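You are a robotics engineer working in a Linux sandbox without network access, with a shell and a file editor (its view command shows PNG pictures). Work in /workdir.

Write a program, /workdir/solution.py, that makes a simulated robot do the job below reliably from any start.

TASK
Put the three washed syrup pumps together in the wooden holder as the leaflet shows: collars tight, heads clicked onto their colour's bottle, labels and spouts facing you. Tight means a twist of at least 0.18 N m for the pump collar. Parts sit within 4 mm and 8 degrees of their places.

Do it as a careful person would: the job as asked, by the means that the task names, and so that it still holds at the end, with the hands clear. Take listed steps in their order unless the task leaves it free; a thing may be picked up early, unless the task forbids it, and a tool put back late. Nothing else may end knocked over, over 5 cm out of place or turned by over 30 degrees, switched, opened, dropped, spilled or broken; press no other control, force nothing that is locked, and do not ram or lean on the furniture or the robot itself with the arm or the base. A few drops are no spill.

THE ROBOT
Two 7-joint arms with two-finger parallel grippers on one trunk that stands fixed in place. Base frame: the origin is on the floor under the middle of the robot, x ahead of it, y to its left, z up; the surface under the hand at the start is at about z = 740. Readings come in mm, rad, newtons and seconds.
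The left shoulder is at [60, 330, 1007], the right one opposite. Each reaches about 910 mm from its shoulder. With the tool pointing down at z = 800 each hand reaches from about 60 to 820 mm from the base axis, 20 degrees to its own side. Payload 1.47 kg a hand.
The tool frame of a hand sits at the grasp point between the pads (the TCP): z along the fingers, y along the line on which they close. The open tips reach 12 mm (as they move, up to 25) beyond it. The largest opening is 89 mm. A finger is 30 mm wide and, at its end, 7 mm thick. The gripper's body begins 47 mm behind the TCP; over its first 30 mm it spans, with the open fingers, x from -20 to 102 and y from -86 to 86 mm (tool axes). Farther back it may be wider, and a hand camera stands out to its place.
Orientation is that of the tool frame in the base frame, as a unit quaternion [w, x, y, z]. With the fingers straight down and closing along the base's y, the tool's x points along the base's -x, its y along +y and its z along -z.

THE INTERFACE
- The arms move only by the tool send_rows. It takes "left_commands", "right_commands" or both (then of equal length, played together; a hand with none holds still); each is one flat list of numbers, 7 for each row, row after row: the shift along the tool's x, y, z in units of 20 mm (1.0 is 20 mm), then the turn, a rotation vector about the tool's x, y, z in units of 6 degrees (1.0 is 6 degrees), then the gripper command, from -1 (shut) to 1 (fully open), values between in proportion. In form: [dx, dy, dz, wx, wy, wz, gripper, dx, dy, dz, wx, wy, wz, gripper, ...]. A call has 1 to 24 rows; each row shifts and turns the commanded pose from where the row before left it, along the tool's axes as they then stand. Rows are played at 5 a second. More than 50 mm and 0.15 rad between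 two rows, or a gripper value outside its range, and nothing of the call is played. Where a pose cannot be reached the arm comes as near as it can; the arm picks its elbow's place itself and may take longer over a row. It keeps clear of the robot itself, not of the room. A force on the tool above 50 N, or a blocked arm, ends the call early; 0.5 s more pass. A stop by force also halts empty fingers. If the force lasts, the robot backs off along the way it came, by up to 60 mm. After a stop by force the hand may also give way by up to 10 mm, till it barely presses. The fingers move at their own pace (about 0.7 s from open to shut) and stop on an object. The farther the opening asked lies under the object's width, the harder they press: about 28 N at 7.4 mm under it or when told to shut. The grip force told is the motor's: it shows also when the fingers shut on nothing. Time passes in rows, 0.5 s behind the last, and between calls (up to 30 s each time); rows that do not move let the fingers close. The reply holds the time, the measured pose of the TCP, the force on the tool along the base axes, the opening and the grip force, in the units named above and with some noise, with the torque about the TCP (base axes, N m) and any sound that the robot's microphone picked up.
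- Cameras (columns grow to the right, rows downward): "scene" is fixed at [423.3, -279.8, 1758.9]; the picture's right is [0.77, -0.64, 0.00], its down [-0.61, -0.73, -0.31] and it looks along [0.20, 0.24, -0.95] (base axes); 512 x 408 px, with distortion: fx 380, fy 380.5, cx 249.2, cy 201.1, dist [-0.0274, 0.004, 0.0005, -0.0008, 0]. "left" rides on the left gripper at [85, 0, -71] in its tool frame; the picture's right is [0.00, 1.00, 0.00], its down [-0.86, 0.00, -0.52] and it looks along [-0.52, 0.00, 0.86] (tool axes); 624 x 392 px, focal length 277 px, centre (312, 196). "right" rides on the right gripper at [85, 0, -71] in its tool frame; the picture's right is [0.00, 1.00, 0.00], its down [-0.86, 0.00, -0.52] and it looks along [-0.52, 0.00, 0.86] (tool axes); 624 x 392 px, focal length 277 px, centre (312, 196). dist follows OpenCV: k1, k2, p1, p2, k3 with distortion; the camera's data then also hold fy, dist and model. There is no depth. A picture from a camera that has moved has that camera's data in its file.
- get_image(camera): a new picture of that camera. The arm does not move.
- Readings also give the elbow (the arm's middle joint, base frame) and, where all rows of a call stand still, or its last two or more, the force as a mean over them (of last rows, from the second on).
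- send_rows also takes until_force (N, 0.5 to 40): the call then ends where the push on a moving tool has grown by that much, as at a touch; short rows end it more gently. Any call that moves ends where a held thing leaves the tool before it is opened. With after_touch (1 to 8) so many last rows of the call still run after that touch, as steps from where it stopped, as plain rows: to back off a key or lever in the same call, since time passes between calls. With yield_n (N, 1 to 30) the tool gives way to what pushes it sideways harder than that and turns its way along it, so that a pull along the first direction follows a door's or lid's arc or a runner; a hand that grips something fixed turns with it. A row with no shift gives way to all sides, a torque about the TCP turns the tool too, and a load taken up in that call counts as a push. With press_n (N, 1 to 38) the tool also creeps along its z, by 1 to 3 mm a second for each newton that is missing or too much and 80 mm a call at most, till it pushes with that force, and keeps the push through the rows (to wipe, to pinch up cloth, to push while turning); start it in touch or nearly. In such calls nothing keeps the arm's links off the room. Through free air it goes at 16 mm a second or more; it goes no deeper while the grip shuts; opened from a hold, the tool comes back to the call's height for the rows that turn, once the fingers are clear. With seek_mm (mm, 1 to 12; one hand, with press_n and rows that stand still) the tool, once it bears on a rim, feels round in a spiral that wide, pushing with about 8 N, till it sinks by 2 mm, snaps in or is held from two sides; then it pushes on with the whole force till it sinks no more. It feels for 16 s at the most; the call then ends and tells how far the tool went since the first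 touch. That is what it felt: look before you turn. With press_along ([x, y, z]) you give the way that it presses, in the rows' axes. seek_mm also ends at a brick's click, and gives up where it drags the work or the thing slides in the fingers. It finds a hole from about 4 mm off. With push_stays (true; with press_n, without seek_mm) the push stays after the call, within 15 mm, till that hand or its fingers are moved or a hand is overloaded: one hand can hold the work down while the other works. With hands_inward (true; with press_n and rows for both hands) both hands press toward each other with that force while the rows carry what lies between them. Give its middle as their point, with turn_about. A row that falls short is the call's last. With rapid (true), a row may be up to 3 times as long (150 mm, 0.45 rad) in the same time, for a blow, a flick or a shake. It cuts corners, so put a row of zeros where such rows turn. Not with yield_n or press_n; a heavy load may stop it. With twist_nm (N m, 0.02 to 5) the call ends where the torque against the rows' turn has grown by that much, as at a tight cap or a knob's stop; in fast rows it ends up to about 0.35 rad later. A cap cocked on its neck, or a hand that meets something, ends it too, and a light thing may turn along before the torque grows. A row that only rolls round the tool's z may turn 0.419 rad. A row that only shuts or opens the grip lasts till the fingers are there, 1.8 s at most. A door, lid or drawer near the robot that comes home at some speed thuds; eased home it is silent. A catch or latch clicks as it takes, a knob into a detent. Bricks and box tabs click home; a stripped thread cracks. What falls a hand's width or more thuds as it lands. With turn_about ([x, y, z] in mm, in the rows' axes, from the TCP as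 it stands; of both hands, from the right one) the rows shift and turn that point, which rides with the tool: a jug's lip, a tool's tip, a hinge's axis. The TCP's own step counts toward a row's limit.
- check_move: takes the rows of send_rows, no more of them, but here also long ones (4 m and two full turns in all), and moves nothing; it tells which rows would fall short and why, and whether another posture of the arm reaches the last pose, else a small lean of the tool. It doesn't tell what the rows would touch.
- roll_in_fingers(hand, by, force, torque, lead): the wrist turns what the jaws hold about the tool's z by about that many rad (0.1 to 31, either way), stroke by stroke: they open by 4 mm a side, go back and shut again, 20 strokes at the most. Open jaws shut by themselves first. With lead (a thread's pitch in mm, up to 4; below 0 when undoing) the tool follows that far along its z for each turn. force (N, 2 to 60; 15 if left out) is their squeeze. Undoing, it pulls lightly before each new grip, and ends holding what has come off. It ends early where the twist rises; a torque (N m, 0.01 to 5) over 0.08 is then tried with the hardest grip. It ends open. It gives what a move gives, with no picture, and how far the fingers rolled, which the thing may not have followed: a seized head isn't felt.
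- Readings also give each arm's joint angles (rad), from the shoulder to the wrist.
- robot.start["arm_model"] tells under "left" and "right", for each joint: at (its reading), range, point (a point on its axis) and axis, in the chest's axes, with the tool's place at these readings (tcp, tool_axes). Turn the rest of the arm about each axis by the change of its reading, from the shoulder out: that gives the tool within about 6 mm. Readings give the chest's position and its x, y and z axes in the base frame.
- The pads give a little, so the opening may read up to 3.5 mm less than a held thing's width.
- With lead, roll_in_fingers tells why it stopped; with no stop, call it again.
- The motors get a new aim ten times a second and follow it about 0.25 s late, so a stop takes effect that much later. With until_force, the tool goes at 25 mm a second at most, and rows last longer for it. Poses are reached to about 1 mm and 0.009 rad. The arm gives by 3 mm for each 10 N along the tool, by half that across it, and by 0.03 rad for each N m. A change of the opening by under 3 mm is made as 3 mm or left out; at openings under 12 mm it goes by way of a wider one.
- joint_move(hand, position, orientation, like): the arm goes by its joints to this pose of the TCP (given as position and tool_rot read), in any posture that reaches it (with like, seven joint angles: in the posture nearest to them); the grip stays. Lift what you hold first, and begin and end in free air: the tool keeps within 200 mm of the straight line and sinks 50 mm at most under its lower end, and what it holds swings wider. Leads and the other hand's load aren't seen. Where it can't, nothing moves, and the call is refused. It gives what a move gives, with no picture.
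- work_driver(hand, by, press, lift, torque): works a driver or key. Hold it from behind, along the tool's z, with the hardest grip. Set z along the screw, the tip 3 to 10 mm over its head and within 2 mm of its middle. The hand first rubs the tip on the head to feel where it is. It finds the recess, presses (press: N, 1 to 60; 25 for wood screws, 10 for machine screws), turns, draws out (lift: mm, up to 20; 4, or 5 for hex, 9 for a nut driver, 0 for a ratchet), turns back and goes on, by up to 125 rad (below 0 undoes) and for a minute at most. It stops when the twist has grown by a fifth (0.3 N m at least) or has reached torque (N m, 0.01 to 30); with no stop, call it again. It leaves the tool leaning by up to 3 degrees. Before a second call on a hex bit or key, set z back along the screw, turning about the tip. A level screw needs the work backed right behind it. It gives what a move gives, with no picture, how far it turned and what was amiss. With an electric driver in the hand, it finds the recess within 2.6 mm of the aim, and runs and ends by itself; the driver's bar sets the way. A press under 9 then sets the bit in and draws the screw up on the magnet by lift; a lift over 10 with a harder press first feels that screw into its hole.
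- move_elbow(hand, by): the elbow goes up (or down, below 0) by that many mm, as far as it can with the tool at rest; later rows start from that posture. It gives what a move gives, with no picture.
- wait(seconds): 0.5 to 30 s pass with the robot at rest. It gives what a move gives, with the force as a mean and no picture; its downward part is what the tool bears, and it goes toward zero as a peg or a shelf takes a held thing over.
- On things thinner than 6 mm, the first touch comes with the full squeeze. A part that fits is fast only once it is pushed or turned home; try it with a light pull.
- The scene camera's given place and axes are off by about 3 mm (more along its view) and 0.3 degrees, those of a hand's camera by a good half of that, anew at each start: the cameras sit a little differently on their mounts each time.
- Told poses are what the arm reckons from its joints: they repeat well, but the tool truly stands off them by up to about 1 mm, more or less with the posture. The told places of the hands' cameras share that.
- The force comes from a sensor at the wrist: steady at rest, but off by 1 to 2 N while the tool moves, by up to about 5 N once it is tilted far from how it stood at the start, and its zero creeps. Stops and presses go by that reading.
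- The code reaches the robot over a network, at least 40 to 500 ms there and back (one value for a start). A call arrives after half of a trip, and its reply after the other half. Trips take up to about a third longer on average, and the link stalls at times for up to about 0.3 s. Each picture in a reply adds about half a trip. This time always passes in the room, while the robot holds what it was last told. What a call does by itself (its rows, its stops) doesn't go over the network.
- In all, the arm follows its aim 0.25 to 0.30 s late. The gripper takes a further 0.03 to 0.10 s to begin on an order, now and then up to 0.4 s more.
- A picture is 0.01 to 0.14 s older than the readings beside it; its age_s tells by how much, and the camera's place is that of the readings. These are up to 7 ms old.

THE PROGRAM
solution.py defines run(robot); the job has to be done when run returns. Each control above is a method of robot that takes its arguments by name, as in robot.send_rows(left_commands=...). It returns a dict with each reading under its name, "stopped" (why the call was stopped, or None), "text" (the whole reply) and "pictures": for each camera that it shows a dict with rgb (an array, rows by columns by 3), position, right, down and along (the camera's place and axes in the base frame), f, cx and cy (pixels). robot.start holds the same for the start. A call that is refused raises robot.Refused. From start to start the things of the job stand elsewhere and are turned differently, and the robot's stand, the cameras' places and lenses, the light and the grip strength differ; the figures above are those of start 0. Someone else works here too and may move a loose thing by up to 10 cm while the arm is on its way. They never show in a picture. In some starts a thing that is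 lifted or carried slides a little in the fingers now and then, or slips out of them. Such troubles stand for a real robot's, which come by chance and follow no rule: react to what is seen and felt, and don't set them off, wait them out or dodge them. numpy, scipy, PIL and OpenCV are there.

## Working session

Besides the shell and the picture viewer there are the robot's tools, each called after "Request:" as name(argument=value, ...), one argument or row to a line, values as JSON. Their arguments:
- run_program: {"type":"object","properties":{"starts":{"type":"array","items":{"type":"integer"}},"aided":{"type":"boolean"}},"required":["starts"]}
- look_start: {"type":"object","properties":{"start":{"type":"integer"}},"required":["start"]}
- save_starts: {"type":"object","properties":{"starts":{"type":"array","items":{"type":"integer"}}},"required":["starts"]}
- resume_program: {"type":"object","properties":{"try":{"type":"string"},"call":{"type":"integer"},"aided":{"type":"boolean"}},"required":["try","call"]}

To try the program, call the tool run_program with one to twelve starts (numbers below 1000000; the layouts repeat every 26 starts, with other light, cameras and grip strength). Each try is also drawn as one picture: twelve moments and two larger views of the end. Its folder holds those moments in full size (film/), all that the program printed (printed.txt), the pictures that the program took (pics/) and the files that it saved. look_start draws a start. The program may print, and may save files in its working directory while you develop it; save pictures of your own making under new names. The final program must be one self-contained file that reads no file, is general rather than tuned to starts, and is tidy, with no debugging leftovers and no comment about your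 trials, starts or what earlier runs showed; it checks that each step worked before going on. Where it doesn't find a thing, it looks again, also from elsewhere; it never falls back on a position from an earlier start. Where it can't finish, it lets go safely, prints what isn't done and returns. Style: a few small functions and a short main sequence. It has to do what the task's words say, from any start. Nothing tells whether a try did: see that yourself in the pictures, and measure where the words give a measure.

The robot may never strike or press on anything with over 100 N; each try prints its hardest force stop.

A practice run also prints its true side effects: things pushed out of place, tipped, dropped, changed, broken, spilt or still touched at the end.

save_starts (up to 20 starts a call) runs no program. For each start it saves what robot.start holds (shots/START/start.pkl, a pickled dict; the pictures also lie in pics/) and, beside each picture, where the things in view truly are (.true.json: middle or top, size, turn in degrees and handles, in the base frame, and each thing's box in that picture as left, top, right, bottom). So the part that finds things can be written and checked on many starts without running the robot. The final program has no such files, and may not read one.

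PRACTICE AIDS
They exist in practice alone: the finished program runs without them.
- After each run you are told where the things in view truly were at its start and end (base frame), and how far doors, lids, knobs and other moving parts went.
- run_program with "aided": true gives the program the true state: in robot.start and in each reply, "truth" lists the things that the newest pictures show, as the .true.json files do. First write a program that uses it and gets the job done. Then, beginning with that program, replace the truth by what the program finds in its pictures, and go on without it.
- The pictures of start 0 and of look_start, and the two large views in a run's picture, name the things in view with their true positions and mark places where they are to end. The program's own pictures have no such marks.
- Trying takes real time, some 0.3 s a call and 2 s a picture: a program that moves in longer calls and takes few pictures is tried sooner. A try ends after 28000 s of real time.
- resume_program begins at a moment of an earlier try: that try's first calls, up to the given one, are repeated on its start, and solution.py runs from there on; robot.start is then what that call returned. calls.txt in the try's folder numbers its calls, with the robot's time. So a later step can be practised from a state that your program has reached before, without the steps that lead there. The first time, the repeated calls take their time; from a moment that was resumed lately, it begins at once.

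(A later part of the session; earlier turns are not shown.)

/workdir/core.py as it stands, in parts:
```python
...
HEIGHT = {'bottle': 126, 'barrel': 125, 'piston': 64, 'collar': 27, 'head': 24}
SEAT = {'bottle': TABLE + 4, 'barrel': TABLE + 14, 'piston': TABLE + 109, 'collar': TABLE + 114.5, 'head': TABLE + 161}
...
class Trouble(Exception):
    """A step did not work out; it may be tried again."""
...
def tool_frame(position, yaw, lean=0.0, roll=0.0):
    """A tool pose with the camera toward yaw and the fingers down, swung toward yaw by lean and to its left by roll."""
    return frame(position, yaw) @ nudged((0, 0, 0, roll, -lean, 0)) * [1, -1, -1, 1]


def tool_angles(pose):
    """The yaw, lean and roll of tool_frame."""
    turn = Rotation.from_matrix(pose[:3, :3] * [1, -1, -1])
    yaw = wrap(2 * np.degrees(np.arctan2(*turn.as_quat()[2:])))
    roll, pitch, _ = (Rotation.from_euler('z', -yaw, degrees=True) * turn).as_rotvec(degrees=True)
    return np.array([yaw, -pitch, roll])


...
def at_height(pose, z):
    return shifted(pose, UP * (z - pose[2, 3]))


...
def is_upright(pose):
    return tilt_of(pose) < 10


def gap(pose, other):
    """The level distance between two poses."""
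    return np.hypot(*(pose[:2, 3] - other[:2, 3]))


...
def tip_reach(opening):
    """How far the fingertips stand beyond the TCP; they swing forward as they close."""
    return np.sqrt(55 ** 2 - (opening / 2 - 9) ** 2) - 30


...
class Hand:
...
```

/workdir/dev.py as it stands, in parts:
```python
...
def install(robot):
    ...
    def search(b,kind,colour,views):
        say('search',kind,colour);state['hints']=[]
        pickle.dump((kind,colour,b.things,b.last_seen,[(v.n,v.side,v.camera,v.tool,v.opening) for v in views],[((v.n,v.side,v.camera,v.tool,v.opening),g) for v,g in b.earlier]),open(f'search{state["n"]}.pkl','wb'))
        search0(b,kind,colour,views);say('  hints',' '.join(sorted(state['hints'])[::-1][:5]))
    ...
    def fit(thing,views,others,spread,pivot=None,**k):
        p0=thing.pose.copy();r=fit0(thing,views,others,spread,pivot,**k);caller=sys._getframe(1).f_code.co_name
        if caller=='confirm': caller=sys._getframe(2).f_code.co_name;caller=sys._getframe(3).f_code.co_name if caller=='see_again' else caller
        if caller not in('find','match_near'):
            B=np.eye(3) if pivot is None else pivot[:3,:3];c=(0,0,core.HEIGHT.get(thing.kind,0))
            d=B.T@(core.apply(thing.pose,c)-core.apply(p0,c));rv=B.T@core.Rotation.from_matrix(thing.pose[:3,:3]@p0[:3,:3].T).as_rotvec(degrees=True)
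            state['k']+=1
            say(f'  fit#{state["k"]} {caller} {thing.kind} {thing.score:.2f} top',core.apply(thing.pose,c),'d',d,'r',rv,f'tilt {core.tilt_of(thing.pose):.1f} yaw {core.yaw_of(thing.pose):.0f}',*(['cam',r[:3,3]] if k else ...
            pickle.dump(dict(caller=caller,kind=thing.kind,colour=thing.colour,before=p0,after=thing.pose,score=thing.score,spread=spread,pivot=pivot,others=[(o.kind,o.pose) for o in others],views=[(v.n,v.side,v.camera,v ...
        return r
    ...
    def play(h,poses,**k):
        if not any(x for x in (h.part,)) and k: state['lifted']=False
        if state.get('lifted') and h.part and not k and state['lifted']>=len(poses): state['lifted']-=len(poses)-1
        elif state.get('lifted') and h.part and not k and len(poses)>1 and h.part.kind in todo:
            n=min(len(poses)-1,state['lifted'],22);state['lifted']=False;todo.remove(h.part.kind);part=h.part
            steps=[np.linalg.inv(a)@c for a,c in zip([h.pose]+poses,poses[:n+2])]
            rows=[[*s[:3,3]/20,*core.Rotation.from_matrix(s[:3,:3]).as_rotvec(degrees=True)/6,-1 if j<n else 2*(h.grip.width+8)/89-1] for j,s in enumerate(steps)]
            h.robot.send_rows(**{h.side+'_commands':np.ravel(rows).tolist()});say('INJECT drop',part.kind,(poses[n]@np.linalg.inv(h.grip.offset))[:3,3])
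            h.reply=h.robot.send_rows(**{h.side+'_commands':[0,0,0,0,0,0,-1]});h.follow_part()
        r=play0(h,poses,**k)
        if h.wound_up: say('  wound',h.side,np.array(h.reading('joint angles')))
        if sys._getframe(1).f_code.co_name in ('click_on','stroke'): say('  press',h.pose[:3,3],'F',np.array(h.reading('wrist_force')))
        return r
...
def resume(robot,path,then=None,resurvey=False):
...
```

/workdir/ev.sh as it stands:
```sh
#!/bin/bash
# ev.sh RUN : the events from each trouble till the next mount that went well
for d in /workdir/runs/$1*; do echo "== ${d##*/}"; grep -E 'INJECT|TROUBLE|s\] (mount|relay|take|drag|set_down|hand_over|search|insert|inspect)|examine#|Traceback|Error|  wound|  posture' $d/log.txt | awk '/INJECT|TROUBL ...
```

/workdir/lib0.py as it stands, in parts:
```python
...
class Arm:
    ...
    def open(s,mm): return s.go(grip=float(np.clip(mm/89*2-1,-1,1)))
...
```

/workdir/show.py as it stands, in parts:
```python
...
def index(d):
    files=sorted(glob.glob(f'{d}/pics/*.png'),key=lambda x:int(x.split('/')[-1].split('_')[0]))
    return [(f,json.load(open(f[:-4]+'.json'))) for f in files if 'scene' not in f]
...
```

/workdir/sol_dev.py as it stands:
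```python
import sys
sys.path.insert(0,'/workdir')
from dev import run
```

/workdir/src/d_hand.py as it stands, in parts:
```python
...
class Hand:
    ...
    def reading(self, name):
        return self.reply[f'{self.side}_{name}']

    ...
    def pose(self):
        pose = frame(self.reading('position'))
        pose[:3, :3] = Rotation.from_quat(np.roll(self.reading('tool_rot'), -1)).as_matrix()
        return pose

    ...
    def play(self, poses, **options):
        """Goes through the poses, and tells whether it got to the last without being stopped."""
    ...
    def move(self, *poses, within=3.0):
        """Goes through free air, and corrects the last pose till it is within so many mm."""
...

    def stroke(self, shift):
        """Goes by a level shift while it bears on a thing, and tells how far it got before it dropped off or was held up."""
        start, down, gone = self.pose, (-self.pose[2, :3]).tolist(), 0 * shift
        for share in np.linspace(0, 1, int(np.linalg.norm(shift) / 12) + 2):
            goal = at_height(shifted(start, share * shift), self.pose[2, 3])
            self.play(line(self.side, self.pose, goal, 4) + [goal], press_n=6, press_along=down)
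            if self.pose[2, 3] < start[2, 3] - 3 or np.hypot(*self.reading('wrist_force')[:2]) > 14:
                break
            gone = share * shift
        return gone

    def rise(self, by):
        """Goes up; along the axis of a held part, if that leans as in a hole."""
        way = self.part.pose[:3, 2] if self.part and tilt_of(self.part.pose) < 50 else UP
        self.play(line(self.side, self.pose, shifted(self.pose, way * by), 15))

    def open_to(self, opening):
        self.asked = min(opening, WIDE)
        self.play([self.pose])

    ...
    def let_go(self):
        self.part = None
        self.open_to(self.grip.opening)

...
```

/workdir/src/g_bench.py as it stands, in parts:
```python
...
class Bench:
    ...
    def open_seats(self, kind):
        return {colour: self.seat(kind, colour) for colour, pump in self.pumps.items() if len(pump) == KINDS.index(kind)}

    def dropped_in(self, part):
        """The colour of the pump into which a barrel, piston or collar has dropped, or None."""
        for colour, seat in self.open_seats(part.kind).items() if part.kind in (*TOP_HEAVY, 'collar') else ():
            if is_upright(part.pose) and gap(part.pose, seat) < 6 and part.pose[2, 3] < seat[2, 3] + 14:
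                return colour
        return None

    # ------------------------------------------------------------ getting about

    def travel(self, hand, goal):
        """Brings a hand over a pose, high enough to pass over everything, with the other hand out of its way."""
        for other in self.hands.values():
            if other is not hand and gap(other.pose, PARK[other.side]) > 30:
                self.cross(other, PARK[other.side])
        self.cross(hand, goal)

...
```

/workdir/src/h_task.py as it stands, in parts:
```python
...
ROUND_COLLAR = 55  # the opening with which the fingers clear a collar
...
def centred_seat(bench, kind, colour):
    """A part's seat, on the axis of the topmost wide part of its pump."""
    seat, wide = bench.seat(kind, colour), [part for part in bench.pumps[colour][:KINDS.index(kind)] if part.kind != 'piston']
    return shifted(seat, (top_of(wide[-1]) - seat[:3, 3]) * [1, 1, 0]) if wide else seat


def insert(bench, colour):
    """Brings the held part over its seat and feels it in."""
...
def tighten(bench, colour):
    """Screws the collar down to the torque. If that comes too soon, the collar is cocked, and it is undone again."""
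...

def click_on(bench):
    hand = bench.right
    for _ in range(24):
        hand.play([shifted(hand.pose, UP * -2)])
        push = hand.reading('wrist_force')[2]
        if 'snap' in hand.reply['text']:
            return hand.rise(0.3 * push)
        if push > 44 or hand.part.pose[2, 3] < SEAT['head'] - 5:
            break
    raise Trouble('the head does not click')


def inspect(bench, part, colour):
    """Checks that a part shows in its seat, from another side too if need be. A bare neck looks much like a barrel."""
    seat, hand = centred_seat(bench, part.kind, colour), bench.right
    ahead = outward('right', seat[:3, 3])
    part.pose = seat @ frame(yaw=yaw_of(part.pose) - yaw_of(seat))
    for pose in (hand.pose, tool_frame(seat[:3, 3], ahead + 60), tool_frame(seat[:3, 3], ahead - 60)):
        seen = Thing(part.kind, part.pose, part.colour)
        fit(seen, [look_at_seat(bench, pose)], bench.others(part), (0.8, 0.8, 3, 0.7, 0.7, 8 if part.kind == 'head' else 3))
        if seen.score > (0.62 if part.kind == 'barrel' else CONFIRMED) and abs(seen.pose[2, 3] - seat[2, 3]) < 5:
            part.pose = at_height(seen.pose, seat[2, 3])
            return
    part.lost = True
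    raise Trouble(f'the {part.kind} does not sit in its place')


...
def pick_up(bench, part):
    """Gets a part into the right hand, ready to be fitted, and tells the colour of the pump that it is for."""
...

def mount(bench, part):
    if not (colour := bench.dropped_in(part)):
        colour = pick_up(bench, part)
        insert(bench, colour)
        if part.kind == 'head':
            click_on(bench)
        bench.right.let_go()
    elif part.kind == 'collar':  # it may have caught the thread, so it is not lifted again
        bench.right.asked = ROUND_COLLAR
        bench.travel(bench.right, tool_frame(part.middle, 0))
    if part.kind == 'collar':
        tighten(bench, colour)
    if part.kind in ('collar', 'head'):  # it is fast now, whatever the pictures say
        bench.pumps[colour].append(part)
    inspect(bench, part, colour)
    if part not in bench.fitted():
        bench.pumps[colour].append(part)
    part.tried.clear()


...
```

```bash
cd /workdir && cp -r src src_v60 && python - <<'E'
import re
p='src/h_task.py';s=open(p).read()
old=s[s.index('def click_on(bench):'):s.index('def inspect(bench, part, colour):')]
new='''def click_on(bench, head):
    """Presses a head home with the tips of shut fingers, which push harder than a grip does."""
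    hand, home = bench.right, SEAT['head'] + HEIGHT['head'] + tip_reach(0)
    over = tool_frame((*centred_seat(bench, 'head', head.colour)[:2, 3], home + 18), tool_angles(hand.pose)[0])
    bench.travel(hand, over)
    hand.open_to(0)
    hand.move(over, within=0.4)
    if not hand.press(home - 8):
        head.lost = True
        raise Trouble('the head does not click')


'''
s=s.replace(old,new)
old=s[s.index('def mount(bench, part):'):s.index("    if part.kind in ('collar', 'head'):  # it is fast now")]
new='''def mount(bench, part):
    hand, clicked = bench.right, False
    if not (colour := bench.dropped_in(part)):
        colour = pick_up(bench, part)
        insert(bench, colour)
        clicked = part.kind == 'head' and hand.press(SEAT['head'] + hand.grip.offset[2, 3] - 2)
        hand.let_go()
    elif part.kind == 'collar':  # it may have caught the thread, so it is not lifted again
        hand.asked = ROUND_COLLAR
        bench.travel(hand, tool_frame(part.middle, 0))
    if part.kind == 'collar':
        tighten(bench, colour)
    if part.kind == 'head' and not clicked:
        click_on(bench, part)
'''
s=s.replace(old,new)
open(p,'w').write(s)
p='src/d_hand.py';s=open(p).read()
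s=s.replace('''    def stroke(self, shift):''','''    def press(self, lowest):
        """Pushes straight down, ever harder but not below a height, and tells whether something snapped home."""
        start = self.pose
        for _ in range(40):
            self.play([at_height(start, self.pose[2, 3] - 2)])
            heard, push = self.reply['text'], self.reading('wrist_force')[2]
            if 'snap' in heard or push > 44 or self.pose[2, 3] < lowest:
                break
        self.rise(0.5 * max(push, 0))
        return 'snap' in heard + self.reply['text']

    def stroke(self, shift):''')
open(p,'w').write(s)
p='src/g_bench.py';s=open(p).read()
old=s[s.index('    def dropped_in(self, part):'):s.index('    # ------------------------------------------------------------ getting about')]
new='''    def dropped_in(self, part):
        """The colour of the pump on which a part other than a bottle has come to rest in its own seat, or None."""
        for colour, seat in self.open_seats(part.kind).items() if part.kind != 'bottle' else ():
            if is_upright(part.pose) and gap(part.pose, seat) < 6 and part.pose[2, 3] < seat[2, 3] + 14 and part.colour in (None, colour):
                return colour
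        return None

'''
s=s.replace(old,new)
open(p,'w').write(s)
p='dev.py';s=open(p).read()
s=s.replace("in ('click_on','stroke')","in ('press','stroke')")
s=s.replace("if caller not in('find','match_near'):","if caller not in('find','match_near','match_from'):")
open(p,'w').write(s)
E
./build.sh; grep -n "state\(504\|537\)" -r runs/060_start543 -l | head -2; grep -E '\] (mount|click_on)' runs/060_start554/log.txt | tail -8; ls runs/060_start554/state*; cat exp_res.py | head -30
```

```text
[467 1047s] mount collar:None@[662.6 266.9 740.2]
[518 1245s] mount collar:None@[480.1 -34.4 740. ]
[564 1423s] mount head:red@[630.4 318.3 740.5]
[604 1514s] click_on
[620 1531s] mount head:yellow@[683.7 -16.6 739.8]
[659 1625s] click_on
[675 1641s] mount head:green@[781.8 119.6 740.9]
[718 1744s] click_on
runs/060_start554/state141.pkl
runs/060_start554/state181.pkl
runs/060_start554/state2.pkl
runs/060_start554/state254.pkl
runs/060_start554/state274.pkl
runs/060_start554/state295.pkl
runs/060_start554/state312.pkl
runs/060_start554/state330.pkl
runs/060_start554/state351.pkl
runs/060_start554/state373.pkl
runs/060_start554/state418.pkl
runs/060_start554/state428.pkl
runs/060_start554/state467.pkl
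runs/060_start554/state518.pkl
runs/060_start554/state564.pkl
runs/060_start554/state620.pkl
runs/060_start554/state675.pkl
runs/060_start554/state78.pkl
import sys
sys.path.insert(0,'/workdir')
import dev
def run(robot): dev.resume(robot,PATH,resurvey=RESURVEY)
```

```bash
cd /workdir && cat > solution.py <<'E'
import sys
sys.path.insert(0,'/workdir')
import dev,core
def run(robot):
    press0=core.Hand.press
    def press(h,lowest):
        return press0(h,lowest+8 if h.part else lowest)
    core.Hand.press=press
    dev.resume(robot,'060_start554/state564.pkl',resurvey=False)
E
echo '[]' > inject.json
```

```text
(no output)
```

Request:
resume_program(
  try="060_start554",
  call=564,
)

```text
start 554: the program ran to its end; ended at 1956 s after 363 calls; force stops 0; side effects: none; picture: runs/061_start554/film.png
truly, at the start (base frame, mm): vanilla pump bottle middle [775.0, 11.0, 803.0], turned 180.0 degrees; pump barrel middle [699.0, -157.0, 816.0], turned -88.0 degrees; pump piston middle [437.0, -234.0, 776.0], turned -69.0 degrees; cherry pump bottle middle [625.0, 400.0, 803.0], turned 34.0 degrees; pump barrel middle [700.0, -207.0, 816.0], turned -88.0 degrees; pump piston middle [455.0, -281.0, 776.0], turned -69.0 degrees; mint pump bottle middle [653.0, 90.0, 803.0], turned -166.0 degrees; pump barrel middle [702.0, -257.0, 816.0], turned -88.0 degrees; pump piston middle [473.0, -328.0, 776.0], turned -69.0 degrees; pump collar middle [618.0, -116.0, 753.0], turned 110.0 degrees; yellow pump head middle [679.0, 2.0, 752.0], turned -169.0 degrees; pump collar middle [654.0, 186.0, 753.0], turned 139.0 degrees; red pump head middle [648.0, 324.0, 752.0], turned 107.0 degrees; pump collar middle [663.0, 267.0, 753.0], turned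 -177.0 degrees; green pump head middle [782.0, 137.0, 752.0], turned 179.0 degrees; piston holder middle [455.0, -281.0, 752.0], turned -69.0 degrees
truly, at the end (base frame, mm): vanilla pump bottle middle [775.0, 11.0, 803.0], turned 180.0 degrees; pump barrel middle [601.0, -21.0, 774.0], turned 85.0 degrees; pump piston middle [549.0, -140.0, 881.0], turned -60.0 degrees; cherry pump bottle middle [396.0, 197.0, 803.0], turned -15.0 degrees; pump barrel middle [549.0, -140.0, 816.0], turned -90.0 degrees; pump piston middle [549.0, -49.0, 750.0], turned 48.0 degrees; mint pump bottle middle [550.0, -140.0, 807.0], turned -90.0 degrees; pump barrel middle [565.0, 133.0, 748.0], turned -81.0 degrees; pump piston middle [551.0, 39.0, 750.0], turned -126.0 degrees; pump collar middle [406.0, -78.0, 753.0], turned -120.0 degrees; yellow pump head middle [679.0, 2.0, 752.0], turned -169.0 degrees; pump collar middle [654.0, 186.0, 753.0], turned 139.0 degrees; red pump head middle [717.0, 367.0, 752.0], turned 109.0 degrees; pump collar middle [666.0, 264.0, 753.0], turned -178.0 degrees; green pump head middle [782.0, 137.0, 752.0], turned 179.0 degrees; piston holder middle [455.0, -281.0, 752.0], turned -69.0 degrees
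Setback: something is in the way of the head.
Setback: something is in the way of the head.
Setback: something is in the way of the head.
Setback: the head is not where it was.
Setback: something is in the way of the head.
Setback: something is in the way of the head.
Setback: something is in the way of the head.
Not done: the yellow pump lacks its head.
Not done: the red pump lacks its head.
Not done: the green pump lacks its head.
```

```bash
cd /workdir && cat > solution.py <<'E'
import sys
sys.path.insert(0,'/workdir')
import dev,core
def run(robot):
    press0=core.Hand.press
    def press(h,lowest):
        return press0(h,lowest+7 if h.part and h.part.colour=='red' else lowest)
    core.Hand.press=press
    dev.run(robot)
E
sed -i 's/click_on/mount head/; s/l.rstrip().endswith(.mount head.)/"] insert" in l/' t_press2.py; cat > t_press2.py <<'E'
import re,sys
for f in sys.argv[1:]:
    print('==',f)
    for m in open(f'runs/{f}/log.txt'):
        g=re.search(r'press \[(.*?)\] F \[(.*?)\]',m)
        if 'mount head' in m: print('\n',m.split()[3][:10],end=' ');on=1;p0=None
        if g and 'on' in dir():
            p=[float(x) for x in g[1].split()+g[2].split()]
            if p[2]>900: p0=p0 or p;print(f'{p[2]-900:.1f}/{p[5]:.0f}',end=' ');last=p
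        elif 'snap' in m: print('SNAP',end=' ')
        elif 'click_on' in m: print('| TIPS',end=' ')
        elif 'fit#' in m and 'inspect head' in m: print('drift',round(last[0]-p0[0],1),round(last[1]-p0[1],1),m.split('inspect head')[1].strip()[:90],end=' ')
        elif 'take head' in m and 'grip' in m and '90' in m.split('@')[1][:24].split(']')[0][-7:]: print('\n  regrip',end='')
    print()
E
```

```text
(no output)
```

Request:
run_program(
  starts=[569,509,510],
)

```text
start 569: the program ran to its end; ended at 1509 s after 700 calls; force stops 0; side effects: none; picture: runs/062_start569/film.png
truly, at the start (base frame, mm): vanilla pump bottle middle [764.0, 136.0, 803.0], turned 39.0 degrees; pump barrel middle [711.0, -245.0, 816.0], turned -74.0 degrees; pump piston middle [559.0, -462.0, 776.0], turned -79.0 degrees; cherry pump bottle middle [664.0, 151.0, 803.0], turned -63.0 degrees; pump barrel middle [725.0, -293.0, 816.0], turned -74.0 degrees; pump piston middle [569.0, -511.0, 776.0], turned -79.0 degrees; mint pump bottle middle [758.0, 264.0, 803.0], turned 10.0 degrees; pump barrel middle [738.0, -341.0, 816.0], turned -74.0 degrees; pump piston middle [578.0, -560.0, 776.0], turned -79.0 degrees; pump collar middle [664.0, -19.0, 753.0], turned 167.0 degrees; yellow pump head middle [826.0, -109.0, 752.0], turned -169.0 degrees; pump collar middle [369.0, -117.0, 753.0], turned 74.0 degrees; red pump head middle [741.0, 38.0, 752.0], turned -153.0 degrees; pump collar middle [740.0, -148.0, 753.0], turned 123.0 degrees; green pump head middle [533.0, -151.0, 752.0], turned 16.0 degrees; peg board middle [580.0, 80.0, 756.0], turned -90.0 degrees
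truly, at the end (base frame, mm): vanilla pump bottle middle [601.0, -110.0, 807.0], turned -90.0 degrees; cherry pump bottle middle [600.0, -200.0, 807.0], turned -89.0 degrees; mint pump bottle middle [600.0, -290.0, 807.0], turned -90.0 degrees; pump piston middle [600.0, -110.0, 881.0], turned -11.0 degrees; pump collar middle [600.0, -200.0, 868.0], turned 134.0 degrees; yellow pump head middle [582.0, -110.0, 914.0], turned -89.0 degrees; pump collar middle [601.0, -110.0, 868.0], turned 47.0 degrees; red pump head middle [582.0, -200.0, 913.0], turned -90.0 degrees; pump collar middle [600.0, -290.0, 868.0], turned 151.0 degrees; green pump head middle [582.0, -289.0, 914.0], turned -91.0 degrees; piston holder middle [568.0, -510.0, 752.0], turned -79.0 degrees
Setback: the collar slipped out of the fingers.
Setback: the head is not where it was.

start 509: the program ran to its end; ended at 1320 s after 614 calls; force stops 1, the hardest at 50 N; side effects: none; picture: runs/062_start509/film.png
truly, at the start (base frame, mm): vanilla pump bottle middle [794.0, 59.0, 803.0], turned -81.0 degrees; pump barrel middle [720.0, -328.0, 816.0], turned -120.0 degrees; pump piston middle [516.0, -456.0, 776.0], turned -106.0 degrees; cherry pump bottle middle [564.0, 270.0, 803.0], turned -157.0 degrees; pump barrel middle [695.0, -371.0, 816.0], turned -120.0 degrees; pump piston middle [502.0, -504.0, 776.0], turned -106.0 degrees; mint pump bottle middle [684.0, 124.0, 803.0], turned 43.0 degrees; pump barrel middle [669.0, -414.0, 816.0], turned -120.0 degrees; pump piston middle [488.0, -552.0, 776.0], turned -106.0 degrees; pump collar middle [469.0, -252.0, 753.0], turned 79.0 degrees; yellow pump head middle [731.0, -164.0, 752.0], turned 161.0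 degrees; pump collar middle [657.0, -111.0, 753.0], turned -170.0 degrees; red pump head middle [809.0, 165.0, 752.0], turned 51.0 degrees; pump collar middle [446.0, -112.0, 753.0], turned -53.0 degrees; green pump head middle [559.0, 103.0, 754.0], turned -108.0 degrees; peg board middle [519.0, 84.0, 756.0], turned -97.0 degrees
truly, at the end (base frame, mm): vanilla pump bottle middle [550.0, -110.0, 807.0], turned -90.0 degrees; cherry pump bottle middle [550.0, -200.0, 807.0], turned -90.0 degrees; pump piston middle [551.0, -200.0, 881.0], turned -37.0 degrees; mint pump bottle middle [550.0, -290.0, 807.0], turned -89.0 degrees; pump piston middle [550.0, -110.0, 881.0], turned -19.0 degrees; pump collar middle [550.0, -290.0, 868.0], turned -54.0 degrees; yellow pump head middle [532.0, -110.0, 914.0], turned -89.0 degrees; pump collar middle [550.0, -110.0, 868.0], turned 179.0 degrees; red pump head middle [533.0, -200.0, 913.0], turned -89.0 degrees; pump collar middle [550.0, -200.0, 868.0], turned -101.0 degrees; green pump head middle [532.0, -291.0, 914.0], turned -90.0 degrees; piston holder middle [502.0, -504.0, 752.0], turned -106.0 degrees
Setback: the collar is not where it was.

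start 510: the program ran to its end; ended at 1246 s after 588 calls; force stops 0; side effects: none; picture: runs/062_start510/film.png
truly, at the start (base frame, mm): vanilla pump bottle middle [748.0, -126.0, 803.0], turned 59.0 degrees; pump barrel middle [737.0, -304.0, 816.0], turned -103.0 degrees; pump piston middle [624.0, -392.0, 776.0], turned -96.0 degrees; cherry pump bottle middle [631.0, -59.0, 803.0], turned -166.0 degrees; pump barrel middle [726.0, -353.0, 816.0], turned -103.0 degrees; pump piston middle [619.0, -441.0, 776.0], turned -96.0 degrees; mint pump bottle middle [410.0, -176.0, 803.0], turned -165.0 degrees; pump barrel middle [715.0, -402.0, 816.0], turned -103.0 degrees; pump piston middle [614.0, -491.0, 776.0], turned -96.0 degrees; pump collar middle [742.0, 266.0, 753.0], turned 120.0 degrees; yellow pump head middle [643.0, -147.0, 752.0], turned 133.0 degrees; pump collar middle [446.0, 216.0, 753.0], turned -3.0 degrees; red pump head middle [658.0, 48.0, 752.0], turned -134.0 degrees; pump collar middle [410.0, 61.0, 753.0], turned 7.0 degrees; green pump head middle [754.0, 38.0, 752.0], turned 80.0 degrees; peg board middle [530.0, 80.0, 756.0], turned -90.0 degrees
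truly, at the end (base frame, mm): vanilla pump bottle middle [550.0, -110.0, 807.0], turned -90.0 degrees; cherry pump bottle middle [550.0, -200.0, 807.0], turned -90.0 degrees; mint pump bottle middle [550.0, -290.0, 807.0], turned -89.0 degrees; pump piston middle [549.0, -110.0, 881.0], turned -20.0 degrees; pump collar middle [550.0, -290.0, 868.0], turned 36.0 degrees; yellow pump head middle [530.0, -110.0, 913.0], turned -90.0 degrees; pump collar middle [550.0, -110.0, 868.0], turned -50.0 degrees; red pump head middle [533.0, -200.0, 913.0], turned -90.0 degrees; pump collar middle [550.0, -200.0, 868.0], turned -38.0 degrees; green pump head middle [533.0, -290.0, 914.0], turned -89.0 degrees
```

```bash
cd /workdir; python t_press2.py 062_start569 062_start509 062_start510 | cut -c1-420; grep -n -B4 -A6 -E '! .*(force|50)' runs/062_start509/log.txt | cut -c1-170 | head -30
```

```text
== 062_start569

 head:green 
 head:yello 37.0/6 36.4/8 35.2/8 35.1/10 34.8/12 34.5/15 34.1/17 33.7/19 33.3/21 33.0/22 SNAP 28.8/20 drift 0.1 -0.3 0.79 top [ 602.6 -110.2  926.3] d [0.5 0.3 1.3] r [-0.  -0.6  1.2] tilt 0.6 yaw -179 
 head:green 37.0/7 36.5/9 36.0/10 34.8/12 34.7/15 34.4/17 34.2/18 33.9/21 33.4/23 33.1/25 32.8/27 SNAP 28.1/24 drift -0.4 0.3 0.75 top [ 601.7 -289.6  926.1] d [-0.   0.1  1.1] r [ 0.1 -0.7 -0.6] tilt 0.7 yaw 179 
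 head:red@[ 35.5/6 35.0/8 33.8/10 33.7/11 33.3/14 | TIPS 65.0/0 62.9/0 61.9/0 59.5/0 57.5/0 54.9/0 54.4/2 54.1/5 54.2/8 54.0/10 54.0/11 53.9/14 53.7/16 53.5/18 53.2/21 52.7/22 52.4/25 SNAP 48.2/22 drift -0.6 -0.2 0.74 top [ 601.9 -199.9  924.3] d [-0.1  0.2 -0.7] r [ 0.3 -0.6  0.7] tilt 0.7 yaw -180 
== 062_start509

 head:green 38.6/8 37.9/9 36.8/11 36.6/14 36.1/14 35.6/17 35.2/18 35.0/22 SNAP 30.6/19 drift -0.5 -0.9 0.77 top [ 550.  -290.8  926.1] d [-0.3 -0.3  1.1] r [ 0.5 -0.4  0.5] tilt 0.6 yaw -179 
 head:yello 37.9/9 36.5/11 36.4/14 36.1/15 35.8/18 35.5/20 35.3/22 35.1/24 34.8/27 SNAP 29.8/23 drift -0.5 -0.3 0.77 top [ 551.2 -110.1  926.1] d [1.6 0.2 1.1] r [-0.2 -0.3 -0.2] tilt 0.3 yaw 180 
 head:red@[ 36.9/7 36.1/10 35.1/11 35.0/13 34.6/14 | TIPS 64.5/-0 63.4/-0 60.7/0 58.9/0 56.9/-0 55.9/1 55.2/4 55.4/7 55.3/8 55.3/12 55.1/14 54.8/16 54.5/19 54.2/20 53.8/24 53.6/25 SNAP 49.8/1 drift -0.9 -0.2 0.63 top [ 549.7 -200.3  923.4] d [-0.4  0.3 -1.6] r [ 0.  -0.8  0.6] tilt 0.8 yaw -179 
== 062_start510

 head:red@[ 36.2/7 34.9/8 34.7/11 34.4/14 34.0/17 | TIPS 65.4/-1 63.0/-1 61.2/-1 59.2/-1 56.7/-1 56.0/-1 54.3/-0 53.5/4 53.7/5 53.7/8 53.6/10 53.6/13 53.5/16 53.2/19 52.9/21 SNAP 48.6/17 drift -3.0 -0.4 0.79 top [ 549.6 -200.3  924. ] d [-0.3  0.  -1. ] r [-0.1 -0.2 -0.7] tilt 0.2 yaw 180 
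 head:yello 35.6/7 34.9/10 34.4/12 34.4/14 33.9/17 33.5/21 SNAP 29.6/17 drift -0.2 -0.4 0.78 top [ 549.7 -110.7  926.7] d [-0.2 -0.1  1.7] r [-0.2 -0.3  4. ] tilt 0.4 yaw -176 
 head:green 36.7/6 35.4/9 35.0/11 34.3/13 34.0/15 33.5/18 SNAP 29.8/15 drift -0.8 -0.2 0.69 top [ 549.6 -290.6  924.4] d [ 1.1 -0.4 -0.6] r [-0.   0.3  1.2] tilt 0.3 yaw -179 
  regrip
410-[588 1268s]   press [ 550.6 -200.9  954.5] F [-0.6  0.2 18.9]
411-[589 1269s]   press [ 550.3 -200.8  954.2] F [-0.4  0.  20.3]
412-[590 1270s]   press [ 551.2 -200.2  953.8] F [-1.7 -0.6 23.5]
413-[591 1271s]   press [ 550.9 -200.4  953.6] F [-1.2  0.  24.7]
414:[592 1272s]    ! stopped in row 1 (right hand): the force on the tool passed  heard: snap
415-[592 1272s]   press [ 550.  -200.7  949.8] F [0.8 0.3 1. ]
416-[593 1272s] inspect head:red@[ 549.1 -200.9  905.7] red
417-[595 1274s]   fit#114 inspect head 0.63 top [ 549.7 -200.3  923.4] d [-0.4  0.3 -1.6] r [ 0.  -0.8  0.6] tilt 0.8 yaw -179
418-[595 1274s] straighten yellow
419-[600 1285s]   fit#115 measure_head head 0.64 top [ 550.5 -110.4  925.2] d [0.7 0.3 0.2] r [-0.  -0.3 -2.4] tilt 0.2 yaw 177
420-[600 1285s]   fit#116 measure_head head 0.65 top [ 550.5 -110.4  925.2] d [ 0. -0. -0.] r [ 0.1 -0.2  0.1] tilt 0.4 yaw 178
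```

```bash
cd /workdir && cp sol_dev.py solution.py && echo '[]' > inject.json && rm -rf src_v62 && cp -r src src_v62 && df -h /workdir | tail -1 && du -sh runs
```

```text
/dev/vda        252G  7.6G   74G  10% /
6.1G	runs
```

Request:
run_program(
  starts=[511,512,513,514,515,516],
)

```text
start 511: the program ran to its end; ended at 1945 s after 808 calls; force stops 0; side effects: none; picture: runs/063_start511/film.png
truly, at the start (base frame, mm): vanilla pump bottle middle [882.0, 92.0, 803.0], turned 170.0 degrees; pump barrel middle [754.0, -329.0, 816.0], turned -91.0 degrees; pump piston middle [548.0, -432.0, 776.0], turned -117.0 degrees; cherry pump bottle middle [769.0, 176.0, 803.0], turned 72.0 degrees; pump barrel middle [753.0, -379.0, 816.0], turned -91.0 degrees; pump piston middle [526.0, -477.0, 776.0], turned -117.0 degrees; mint pump bottle middle [751.0, -219.0, 803.0], turned -137.0 degrees; pump barrel middle [751.0, -429.0, 816.0], turned -91.0 degrees; pump piston middle [503.0, -522.0, 776.0], turned -117.0 degrees; pump collar middle [663.0, -345.0, 753.0], turned -19.0 degrees; yellow pump head middle [582.0, 46.0, 754.0], turned 73.0 degrees; pump collar middle [757.0, -56.0, 753.0], turned 97.0 degrees; red pump head middle [566.0, 138.0, 752.0], turned -6.0 degrees; pump collar middle [731.0, 292.0, 753.0], turned -112.0 degrees; green pump head middle [481.0, -29.0, 752.0], turned 172.0 degrees; peg board middle [602.0, 62.0, 756.0], turned -81.0 degrees
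truly, at the end (base frame, mm): vanilla pump bottle middle [600.0, -110.0, 807.0], turned -89.0 degrees; cherry pump bottle middle [600.0, -199.0, 807.0], turned -89.0 degrees; mint pump bottle middle [600.0, -290.0, 807.0], turned -89.0 degrees; pump collar middle [600.0, -110.0, 868.0], turned -174.0 degrees; yellow pump head middle [582.0, -110.0, 914.0], turned -89.0 degrees; pump collar middle [600.0, -290.0, 868.0], turned 30.0 degrees; red pump head middle [582.0, -199.0, 914.0], turned -91.0 degrees; pump collar middle [600.0, -199.0, 868.0], turned -174.0 degrees; green pump head middle [582.0, -290.0, 914.0], turned -90.0 degrees; piston holder middle [526.0, -477.0, 752.0], turned -117.0 degrees
Setback: the bottle slipped out of the fingers.
Setback: the barrel slipped out of the fingers.
Setback: the collar is not where it was.

start 512: the program ran to its end; ended at 1428 s after 665 calls; force stops 0; side effects: none; picture: runs/063_start512/film.png
truly, at the start (base frame, mm): vanilla pump bottle middle [637.0, 272.0, 803.0], turned 123.0 degrees; pump barrel middle [652.0, -305.0, 816.0], turned -79.0 degrees; pump piston middle [552.0, -459.0, 776.0], turned -107.0 degrees; cherry pump bottle middle [727.0, 17.0, 803.0], turned -104.0 degrees; pump barrel middle [661.0, -354.0, 816.0], turned -79.0 degrees; pump piston middle [538.0, -507.0, 776.0], turned -107.0 degrees; mint pump bottle middle [857.0, 86.0, 803.0], turned -74.0 degrees; pump barrel middle [670.0, -403.0, 816.0], turned -79.0 degrees; pump piston middle [524.0, -555.0, 776.0], turned -107.0 degrees; pump collar middle [686.0, -176.0, 753.0], turned -10.0 degrees; yellow pump head middle [559.0, 207.0, 752.0], turned -1.0 degrees; pump collar middle [652.0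, -65.0, 753.0], turned 131.0 degrees; red pump head middle [479.0, 159.0, 752.0], turned -13.0 degrees; pump collar middle [348.0, -135.0, 753.0], turned 151.0 degrees; green pump head middle [475.0, -87.0, 752.0], turned -61.0 degrees; drying stand middle [661.0, -354.0, 805.0], turned -79.0 degrees
truly, at the end (base frame, mm): vanilla pump bottle middle [550.0, -110.0, 807.0], turned -88.0 degrees; cherry pump bottle middle [550.0, -200.0, 807.0], turned -90.0 degrees; mint pump bottle middle [551.0, -290.0, 807.0], turned -90.0 degrees; pump collar middle [551.0, -290.0, 868.0], turned -59.0 degrees; yellow pump head middle [532.0, -110.0, 914.0], turned -89.0 degrees; pump collar middle [550.0, -200.0, 868.0], turned 99.0 degrees; red pump head middle [533.0, -200.0, 914.0], turned -91.0 degrees; pump collar middle [550.0, -110.0, 868.0], turned 124.0 degrees; green pump head middle [531.0, -290.0, 914.0], turned -90.0 degrees; piston holder middle [538.0, -507.0, 752.0], turned -107.0 degrees
Setback: the bottle slipped out of the fingers.

start 513: the program ran to its end; ended at 1446 s after 608 calls; force stops 0; side effects: none; picture: runs/063_start513/film.png
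truly, at the start (base frame, mm): vanilla pump bottle middle [711.0, 218.0, 803.0], turned 150.0 degrees; pump barrel middle [670.0, -306.0, 816.0], turned -79.0 degrees; pump piston middle [416.0, -444.0, 776.0], turned -62.0 degrees; cherry pump bottle middle [618.0, -63.0, 803.0], turned -97.0 degrees; pump barrel middle [679.0, -355.0, 816.0], turned -79.0 degrees; pump piston middle [440.0, -488.0, 776.0], turned -62.0 degrees; mint pump bottle middle [338.0, -65.0, 803.0], turned -110.0 degrees; pump barrel middle [689.0, -404.0, 816.0], turned -79.0 degrees; pump piston middle [464.0, -532.0, 776.0], turned -62.0 degrees; pump collar middle [846.0, 188.0, 753.0], turned 110.0 degrees; yellow pump head middle [467.0, -176.0, 752.0], turned 94.0 degrees; pump collar middle [697.0, -221.0, 753.0], turned 53.0 degrees; red pump head middle [690.0, -61.0, 752.0], turned 177.0 degrees; pump collar middle [709.0, 50.0, 753.0], turned 80.0 degrees; green pump head middle [588.0, 29.0, 764.0], turned 80.0 degrees; piston holder middle [440.0, -488.0, 752.0], turned -62.0 degrees
truly, at the end (base frame, mm): vanilla pump bottle middle [550.0, -109.0, 807.0], turned -89.0 degrees; pump piston middle [549.0, -109.0, 881.0], turned -44.0 degrees; cherry pump bottle middle [551.0, -199.0, 807.0], turned -90.0 degrees; mint pump bottle middle [551.0, -290.0, 807.0], turned -90.0 degrees; pump piston middle [550.0, -199.0, 881.0], turned -45.0 degrees; pump collar middle [551.0, -290.0, 868.0], turned 46.0 degrees; yellow pump head middle [531.0, -110.0, 914.0], turned -89.0 degrees; pump collar middle [551.0, -199.0, 868.0], turned 80.0 degrees; red pump head middle [533.0, -200.0, 915.0], turned -89.0 degrees; pump collar middle [550.0, -109.0, 868.0], turned 51.0 degrees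; green pump head middle [531.0, -290.0, 913.0], turned -90.0 degrees; piston holder middle [440.0, -488.0, 752.0], turned -62.0 degrees

start 514: the program ran to its end; ended at 1330 s after 582 calls; force stops 0; side effects: none; picture: runs/063_start514/film.png
truly, at the start (base frame, mm): vanilla pump bottle middle [331.0, 121.0, 803.0], turned 81.0 degrees; pump barrel middle [679.0, -139.0, 816.0], turned -92.0 degrees; pump piston middle [405.0, -284.0, 776.0], turned -60.0 degrees; cherry pump bottle middle [691.0, 96.0, 803.0], turned 89.0 degrees; pump barrel middle [677.0, -189.0, 816.0], turned -92.0 degrees; pump piston middle [429.0, -327.0, 776.0], turned -60.0 degrees; mint pump bottle middle [451.0, 173.0, 803.0], turned -70.0 degrees; pump barrel middle [676.0, -239.0, 816.0], turned -92.0 degrees; pump piston middle [454.0, -371.0, 776.0], turned -60.0 degrees; pump collar middle [769.0, 268.0, 753.0], turned -111.0 degrees; yellow pump head middle [720.0, -28.0, 752.0], turned 93.0 degrees; pump collar middle [451.0, 65.0, 753.0], turned 171.0 degrees; red pump head middle [549.0, 409.0, 752.0], turned -165.0 degrees; pump collar middle [622.0, 142.0, 753.0], turned -127.0 degrees; green pump head middle [781.0, 198.0, 752.0], turned 95.0 degrees; peg board middle [530.0, 230.0, 756.0], turned -90.0 degrees
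truly, at the end (base frame, mm): vanilla pump bottle middle [550.0, 40.0, 807.0], turned -89.0 degrees; cherry pump bottle middle [550.0, -50.0, 807.0], turned -90.0 degrees; mint pump bottle middle [550.0, -140.0, 807.0], turned -89.0 degrees; pump piston middle [550.0, 41.0, 881.0], turned -1.0 degrees; pump collar middle [550.0, -140.0, 868.0], turned 180.0 degrees; yellow pump head middle [532.0, 41.0, 914.0], turned -89.0 degrees; pump collar middle [550.0, 40.0, 868.0], turned 161.0 degrees; red pump head middle [533.0, -50.0, 914.0], turned -88.0 degrees; pump collar middle [550.0, -50.0, 868.0], turned -176.0 degrees; green pump head middle [532.0, -141.0, 914.0], turned -88.0 degrees; piston holder middle [430.0, -327.0, 752.0], turned -60.0 degrees

start 515: the program ran to its end; ended at 2461 s after 999 calls; force stops 0; side effects: none; picture: runs/063_start515/film.png
truly, at the start (base frame, mm): vanilla pump bottle middle [623.0, 180.0, 803.0], turned -43.0 degrees; pump barrel middle [686.0, -370.0, 816.0], turned -103.0 degrees; pump piston middle [455.0, -527.0, 776.0], turned -68.0 degrees; cherry pump bottle middle [748.0, -36.0, 803.0], turned 107.0 degrees; pump barrel middle [674.0, -418.0, 816.0], turned -103.0 degrees; pump piston middle [474.0, -573.0, 776.0], turned -68.0 degrees; mint pump bottle middle [753.0, -156.0, 803.0], turned 3.0 degrees; pump barrel middle [663.0, -467.0, 816.0], turned -103.0 degrees; pump piston middle [493.0, -619.0, 776.0], turned -68.0 degrees; pump collar middle [663.0, -148.0, 753.0], turned 74.0 degrees; yellow pump head middle [465.0, 161.0, 752.0], turned -134.0 degrees; pump collar middle [708.0, 77.0, 753.0], turned -76.0 degrees; red pump head middle [600.0, -34.0, 764.0], turned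 55.0 degrees; pump collar middle [834.0, 171.0, 753.0], turned 19.0 degrees; green pump head middle [456.0, -54.0, 752.0], turned 27.0 degrees; peg board middle [585.0, 10.0, 756.0], turned -90.0 degrees
truly, at the end (base frame, mm): vanilla pump bottle middle [550.0, -160.0, 807.0], turned -90.0 degrees; cherry pump bottle middle [550.0, -250.0, 807.0], turned -90.0 degrees; mint pump bottle middle [550.0, -340.0, 807.0], turned -89.0 degrees; pump collar middle [550.0, -160.0, 868.0], turned 80.0 degrees; yellow pump head middle [532.0, -160.0, 914.0], turned -90.0 degrees; pump collar middle [550.0, -250.0, 868.0], turned -135.0 degrees; red pump head middle [530.0, -250.0, 913.0], turned -90.0 degrees; pump collar middle [550.0, -340.0, 868.0], turned -49.0 degrees; green pump head middle [532.0, -340.0, 914.0], turned -90.0 degrees; piston holder middle [474.0, -573.0, 752.0], turned -68.0 degrees
Setback: the bottle slipped out of the fingers.
Setback: the bottle is not where it was.
Setback: something is in the way of the bottle.
Setback: the bottle slipped out of the fingers.

start 516: the program ran to its end; ended at 1832 s after 763 calls; force stops 0; side effects: none; picture: runs/063_start516/film.png
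truly, at the start (base frame, mm): vanilla pump bottle middle [734.0, 52.0, 803.0], turned 10.0 degrees; pump barrel middle [645.0, -364.0, 816.0], turned -66.0 degrees; pump piston middle [431.0, -397.0, 776.0], turned -62.0 degrees; cherry pump bottle middle [800.0, 183.0, 803.0], turned -81.0 degrees; pump barrel middle [665.0, -410.0, 816.0], turned -66.0 degrees; pump piston middle [455.0, -442.0, 776.0], turned -62.0 degrees; mint pump bottle middle [711.0, -63.0, 803.0], turned 15.0 degrees; pump barrel middle [685.0, -455.0, 816.0], turned -66.0 degrees; pump piston middle [478.0, -486.0, 776.0], turned -62.0 degrees; pump collar middle [650.0, -133.0, 753.0], turned -103.0 degrees; yellow pump head middle [661.0, -247.0, 752.0], turned 37.0 degrees; pump collar middle [701.0, 162.0, 753.0], turned 103.0 degrees; red pump head middle [459.0, -172.0, 752.0], turned -142.0 degrees; pump collar middle [549.0, 2.0, 753.0], turned 1.0 degrees; green pump head middle [475.0, 25.0, 764.0], turned -114.0 degrees; peg board middle [472.0, -8.0, 756.0], turned -100.0 degrees
truly, at the end (base frame, mm): vanilla pump bottle middle [550.0, -110.0, 807.0], turned -89.0 degrees; pump piston middle [550.0, -290.0, 881.0], turned -36.0 degrees; cherry pump bottle middle [550.0, -200.0, 807.0], turned -90.0 degrees; mint pump bottle middle [550.0, -290.0, 807.0], turned -89.0 degrees; pump piston middle [550.0, -200.0, 881.0], turned -41.0 degrees; pump collar middle [550.0, -200.0, 868.0], turned -110.0 degrees; yellow pump head middle [532.0, -110.0, 914.0], turned -90.0 degrees; pump collar middle [550.0, -290.0, 868.0], turned 13.0 degrees; red pump head middle [532.0, -199.0, 914.0], turned -92.0 degrees; pump collar middle [550.0, -110.0, 868.0], turned 54.0 degrees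; green pump head middle [532.0, -290.0, 914.0], turned -91.0 degrees; piston holder middle [455.0, -442.0, 752.0], turned -62.0 degrees
Setback: the fingers missed the head.
Setback: the head slipped out of the fingers.
```

```bash
cd /workdir; ./ev.sh 063_start515 120 45 | grep -v -E 'wound|posture'; for r in 063_start516 060_start554; do n=$(grep -n 'TROUBLE the fingers missed' runs/$r/log.txt | head -1 | cut -d: -f1); grep -v match_from <(sed -n "$((n-9)),$((n+1))p" runs/$r/log.txt) | cut -c1-160; grep -A200 'TROUBLE the fingers missed' runs/$r/log.txt | grep -E 'search|examine#|take ' | head -4 | cut -c1-160; done
```

```text
== 063_start515
105 TROUBLE the bottle slipped out of the fingers
132 search bottle None
138 examine#35 bottle [ 755. -304 764] merit 0.67 edge 0.80 tilt 89
138 take bottle@[747. -34 740] grip(right,w49,o69,c7)
147 set_down right [ 405. -174 740. ]
157 take bottle:red@[ 407. -173 739] grip(right,w49,o69,c5)
 ok
213 TROUBLE the bottle is not where it was
243 search bottle None
249 examine#65 bottle [ 764 -171 765] merit 0.63 edge 0.85 tilt 90
249 take bottle:green@[ 701 -164 764] grip(right,w49,o69,c14)
259 set_down right [443. 100 764]
265 TROUBLE something is in the way of the bottle
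265 set_down right [ 705 -164 764]
305 search bottle None
317 examine#86 bottle [ 682. -190 765] merit 0.75 edge 0.76 tilt 90
317 take bottle:green@[ 620. -179 764] grip(right,w49,o69,c8)
325 set_down right [317. 100 764]
347 examine#91 bottle [381 101 766] merit 0.57 edge 0.61 tilt 90
347 take bottle:green@[318 101. 765] grip(left,w49,o69,c7)
356 hand_over
369 set_down right [ 405. -174 740. ]
373 TROUBLE the bottle slipped out of the fingers
406 search bottle None
418 examine#112 bottle [492 -94 765] merit 0.58 edge 0.70 tilt 90
418 search head green
[400 956s] mount head:yellow@[ 670.7 -261.3  764.2]
[400 956s] relay head:yellow@[ 670.7 -261.3  764.2] [ 548.7 -109.3  901. ]
[400 956s] take head:yellow@[ 670.7 -261.3  764.2] grip(right,w17.5,o37.5,c4)
[402 963s]   fit#85 take head 0.83 top [ 671.3 -261.4  740.2] d [ 0.6 -0.7  0. ] r [0.  0.1 0.5] tilt 178.6 yaw 127
[403 970s]   feel [ 671.1 -262.5  800.1] err [ 0.5  0.7 -0.1] F [ 0.  -0.6  0.5] op 38.1 [-65.  -1.   1.]
[404 970s]   fit#86 take head 0.75 top [ 671.3 -261.7  740.2] d [ 0.  -0.2  0.2] r [-0.4  0.4 -0.3] tilt 178.9 yaw 127
[404 970s]   fit#87 take head 0.80 top [ 671.2 -261.7  740.2] d [-0.1 -0.   0.2] r [-0.2  0.3 -0.1] tilt 178.9 yaw 127
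[406 973s]   feel [ 671.6 -262.3  779.4] err [ 0.2 -0.   0.3] F [ 0.2 -0.5  0.5] op 38.1 [-65.  -1.  -0.]
[407 974s]   open 0 -> 0.0 [ 671.8 -262.2  779.8] F [ 0.1 -0.5  0.6]
[407 974s] TROUBLE the fingers missed the head
[408 975s]   open 37.5 -> 36.8 [ 671.8 -262.2  779.8] F [ 0.2 -0.6  0.6]
[440 1026s] search head yellow
[452 1093s]   examine#92 head guess [ 645.1 -212.1  751.9] -> [ 645.2 -211.8  751.7] merit 0.66 edge 0.73 tilt 178 views 7
[452 1093s] take head:yellow@[ 645.5 -212.1  764.1] grip(right,w17.5,o37.5,c1)
[455 1123s]   fit#93 take head 0.74 top [ 645.2 -211.2  740.1] d [0.2 0.3 0.1] r [0.  0.1 0.3] tilt 178.2 yaw 130
[418 919s]   fit#78 inspect collar 0.86 top [549.7  40.6 882.5] d [0.1 1.9 1. ] r [-0.6 -0.  -0. ] tilt 0.6 yaw -40
[418 919s] mount collar:None@[405.5 -76.5 740. ]
[418 919s] take collar:None@[405.5 -76.5 740. ] grip(right,w35.5,o55.5,c0)
[420 924s]   fit#79 take collar 0.81 top [406.8 -78.9 767. ] d [ 1.2 -2.5 -0. ] r [0. 0. 0.] tilt 0.5 yaw 131
[421 931s]   feel [406.9 -78.9 801.4] err [0.1 0.2 0.1] F [-0.2  0.6  0.1] op 56.0 [40. -0.  0.]
[422 931s]   fit#80 take collar 0.80 top [405.9 -77.7 766.7] d [-0.9  1.2 -0.3] r [0. 0. 0.] tilt 0.5 yaw 131
[422 931s]   fit#81 take collar 0.66 top [405.9 -77.8 766.6] d [-0.1 -0.1 -0.1] r [0. 0. 0.] tilt 0.5 yaw 131
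[426 938s]   feel [405.9 -77.8 767.9] err [0.2 0.3 0.1] F [ 0.1  0.3 -0.1] op 56.0 [41. -0.  0.]
[427 939s]   open 0 -> 0.0 [405.8 -77.7 768. ] F [-0.1  0.4 -0.1]
[427 939s] TROUBLE the fingers missed the collar
[428 941s]   open 55.5 -> 55.2 [405.8 -77.7 768. ] F [ 0.1  0.3 -0.1]
[455 986s] search collar None
```

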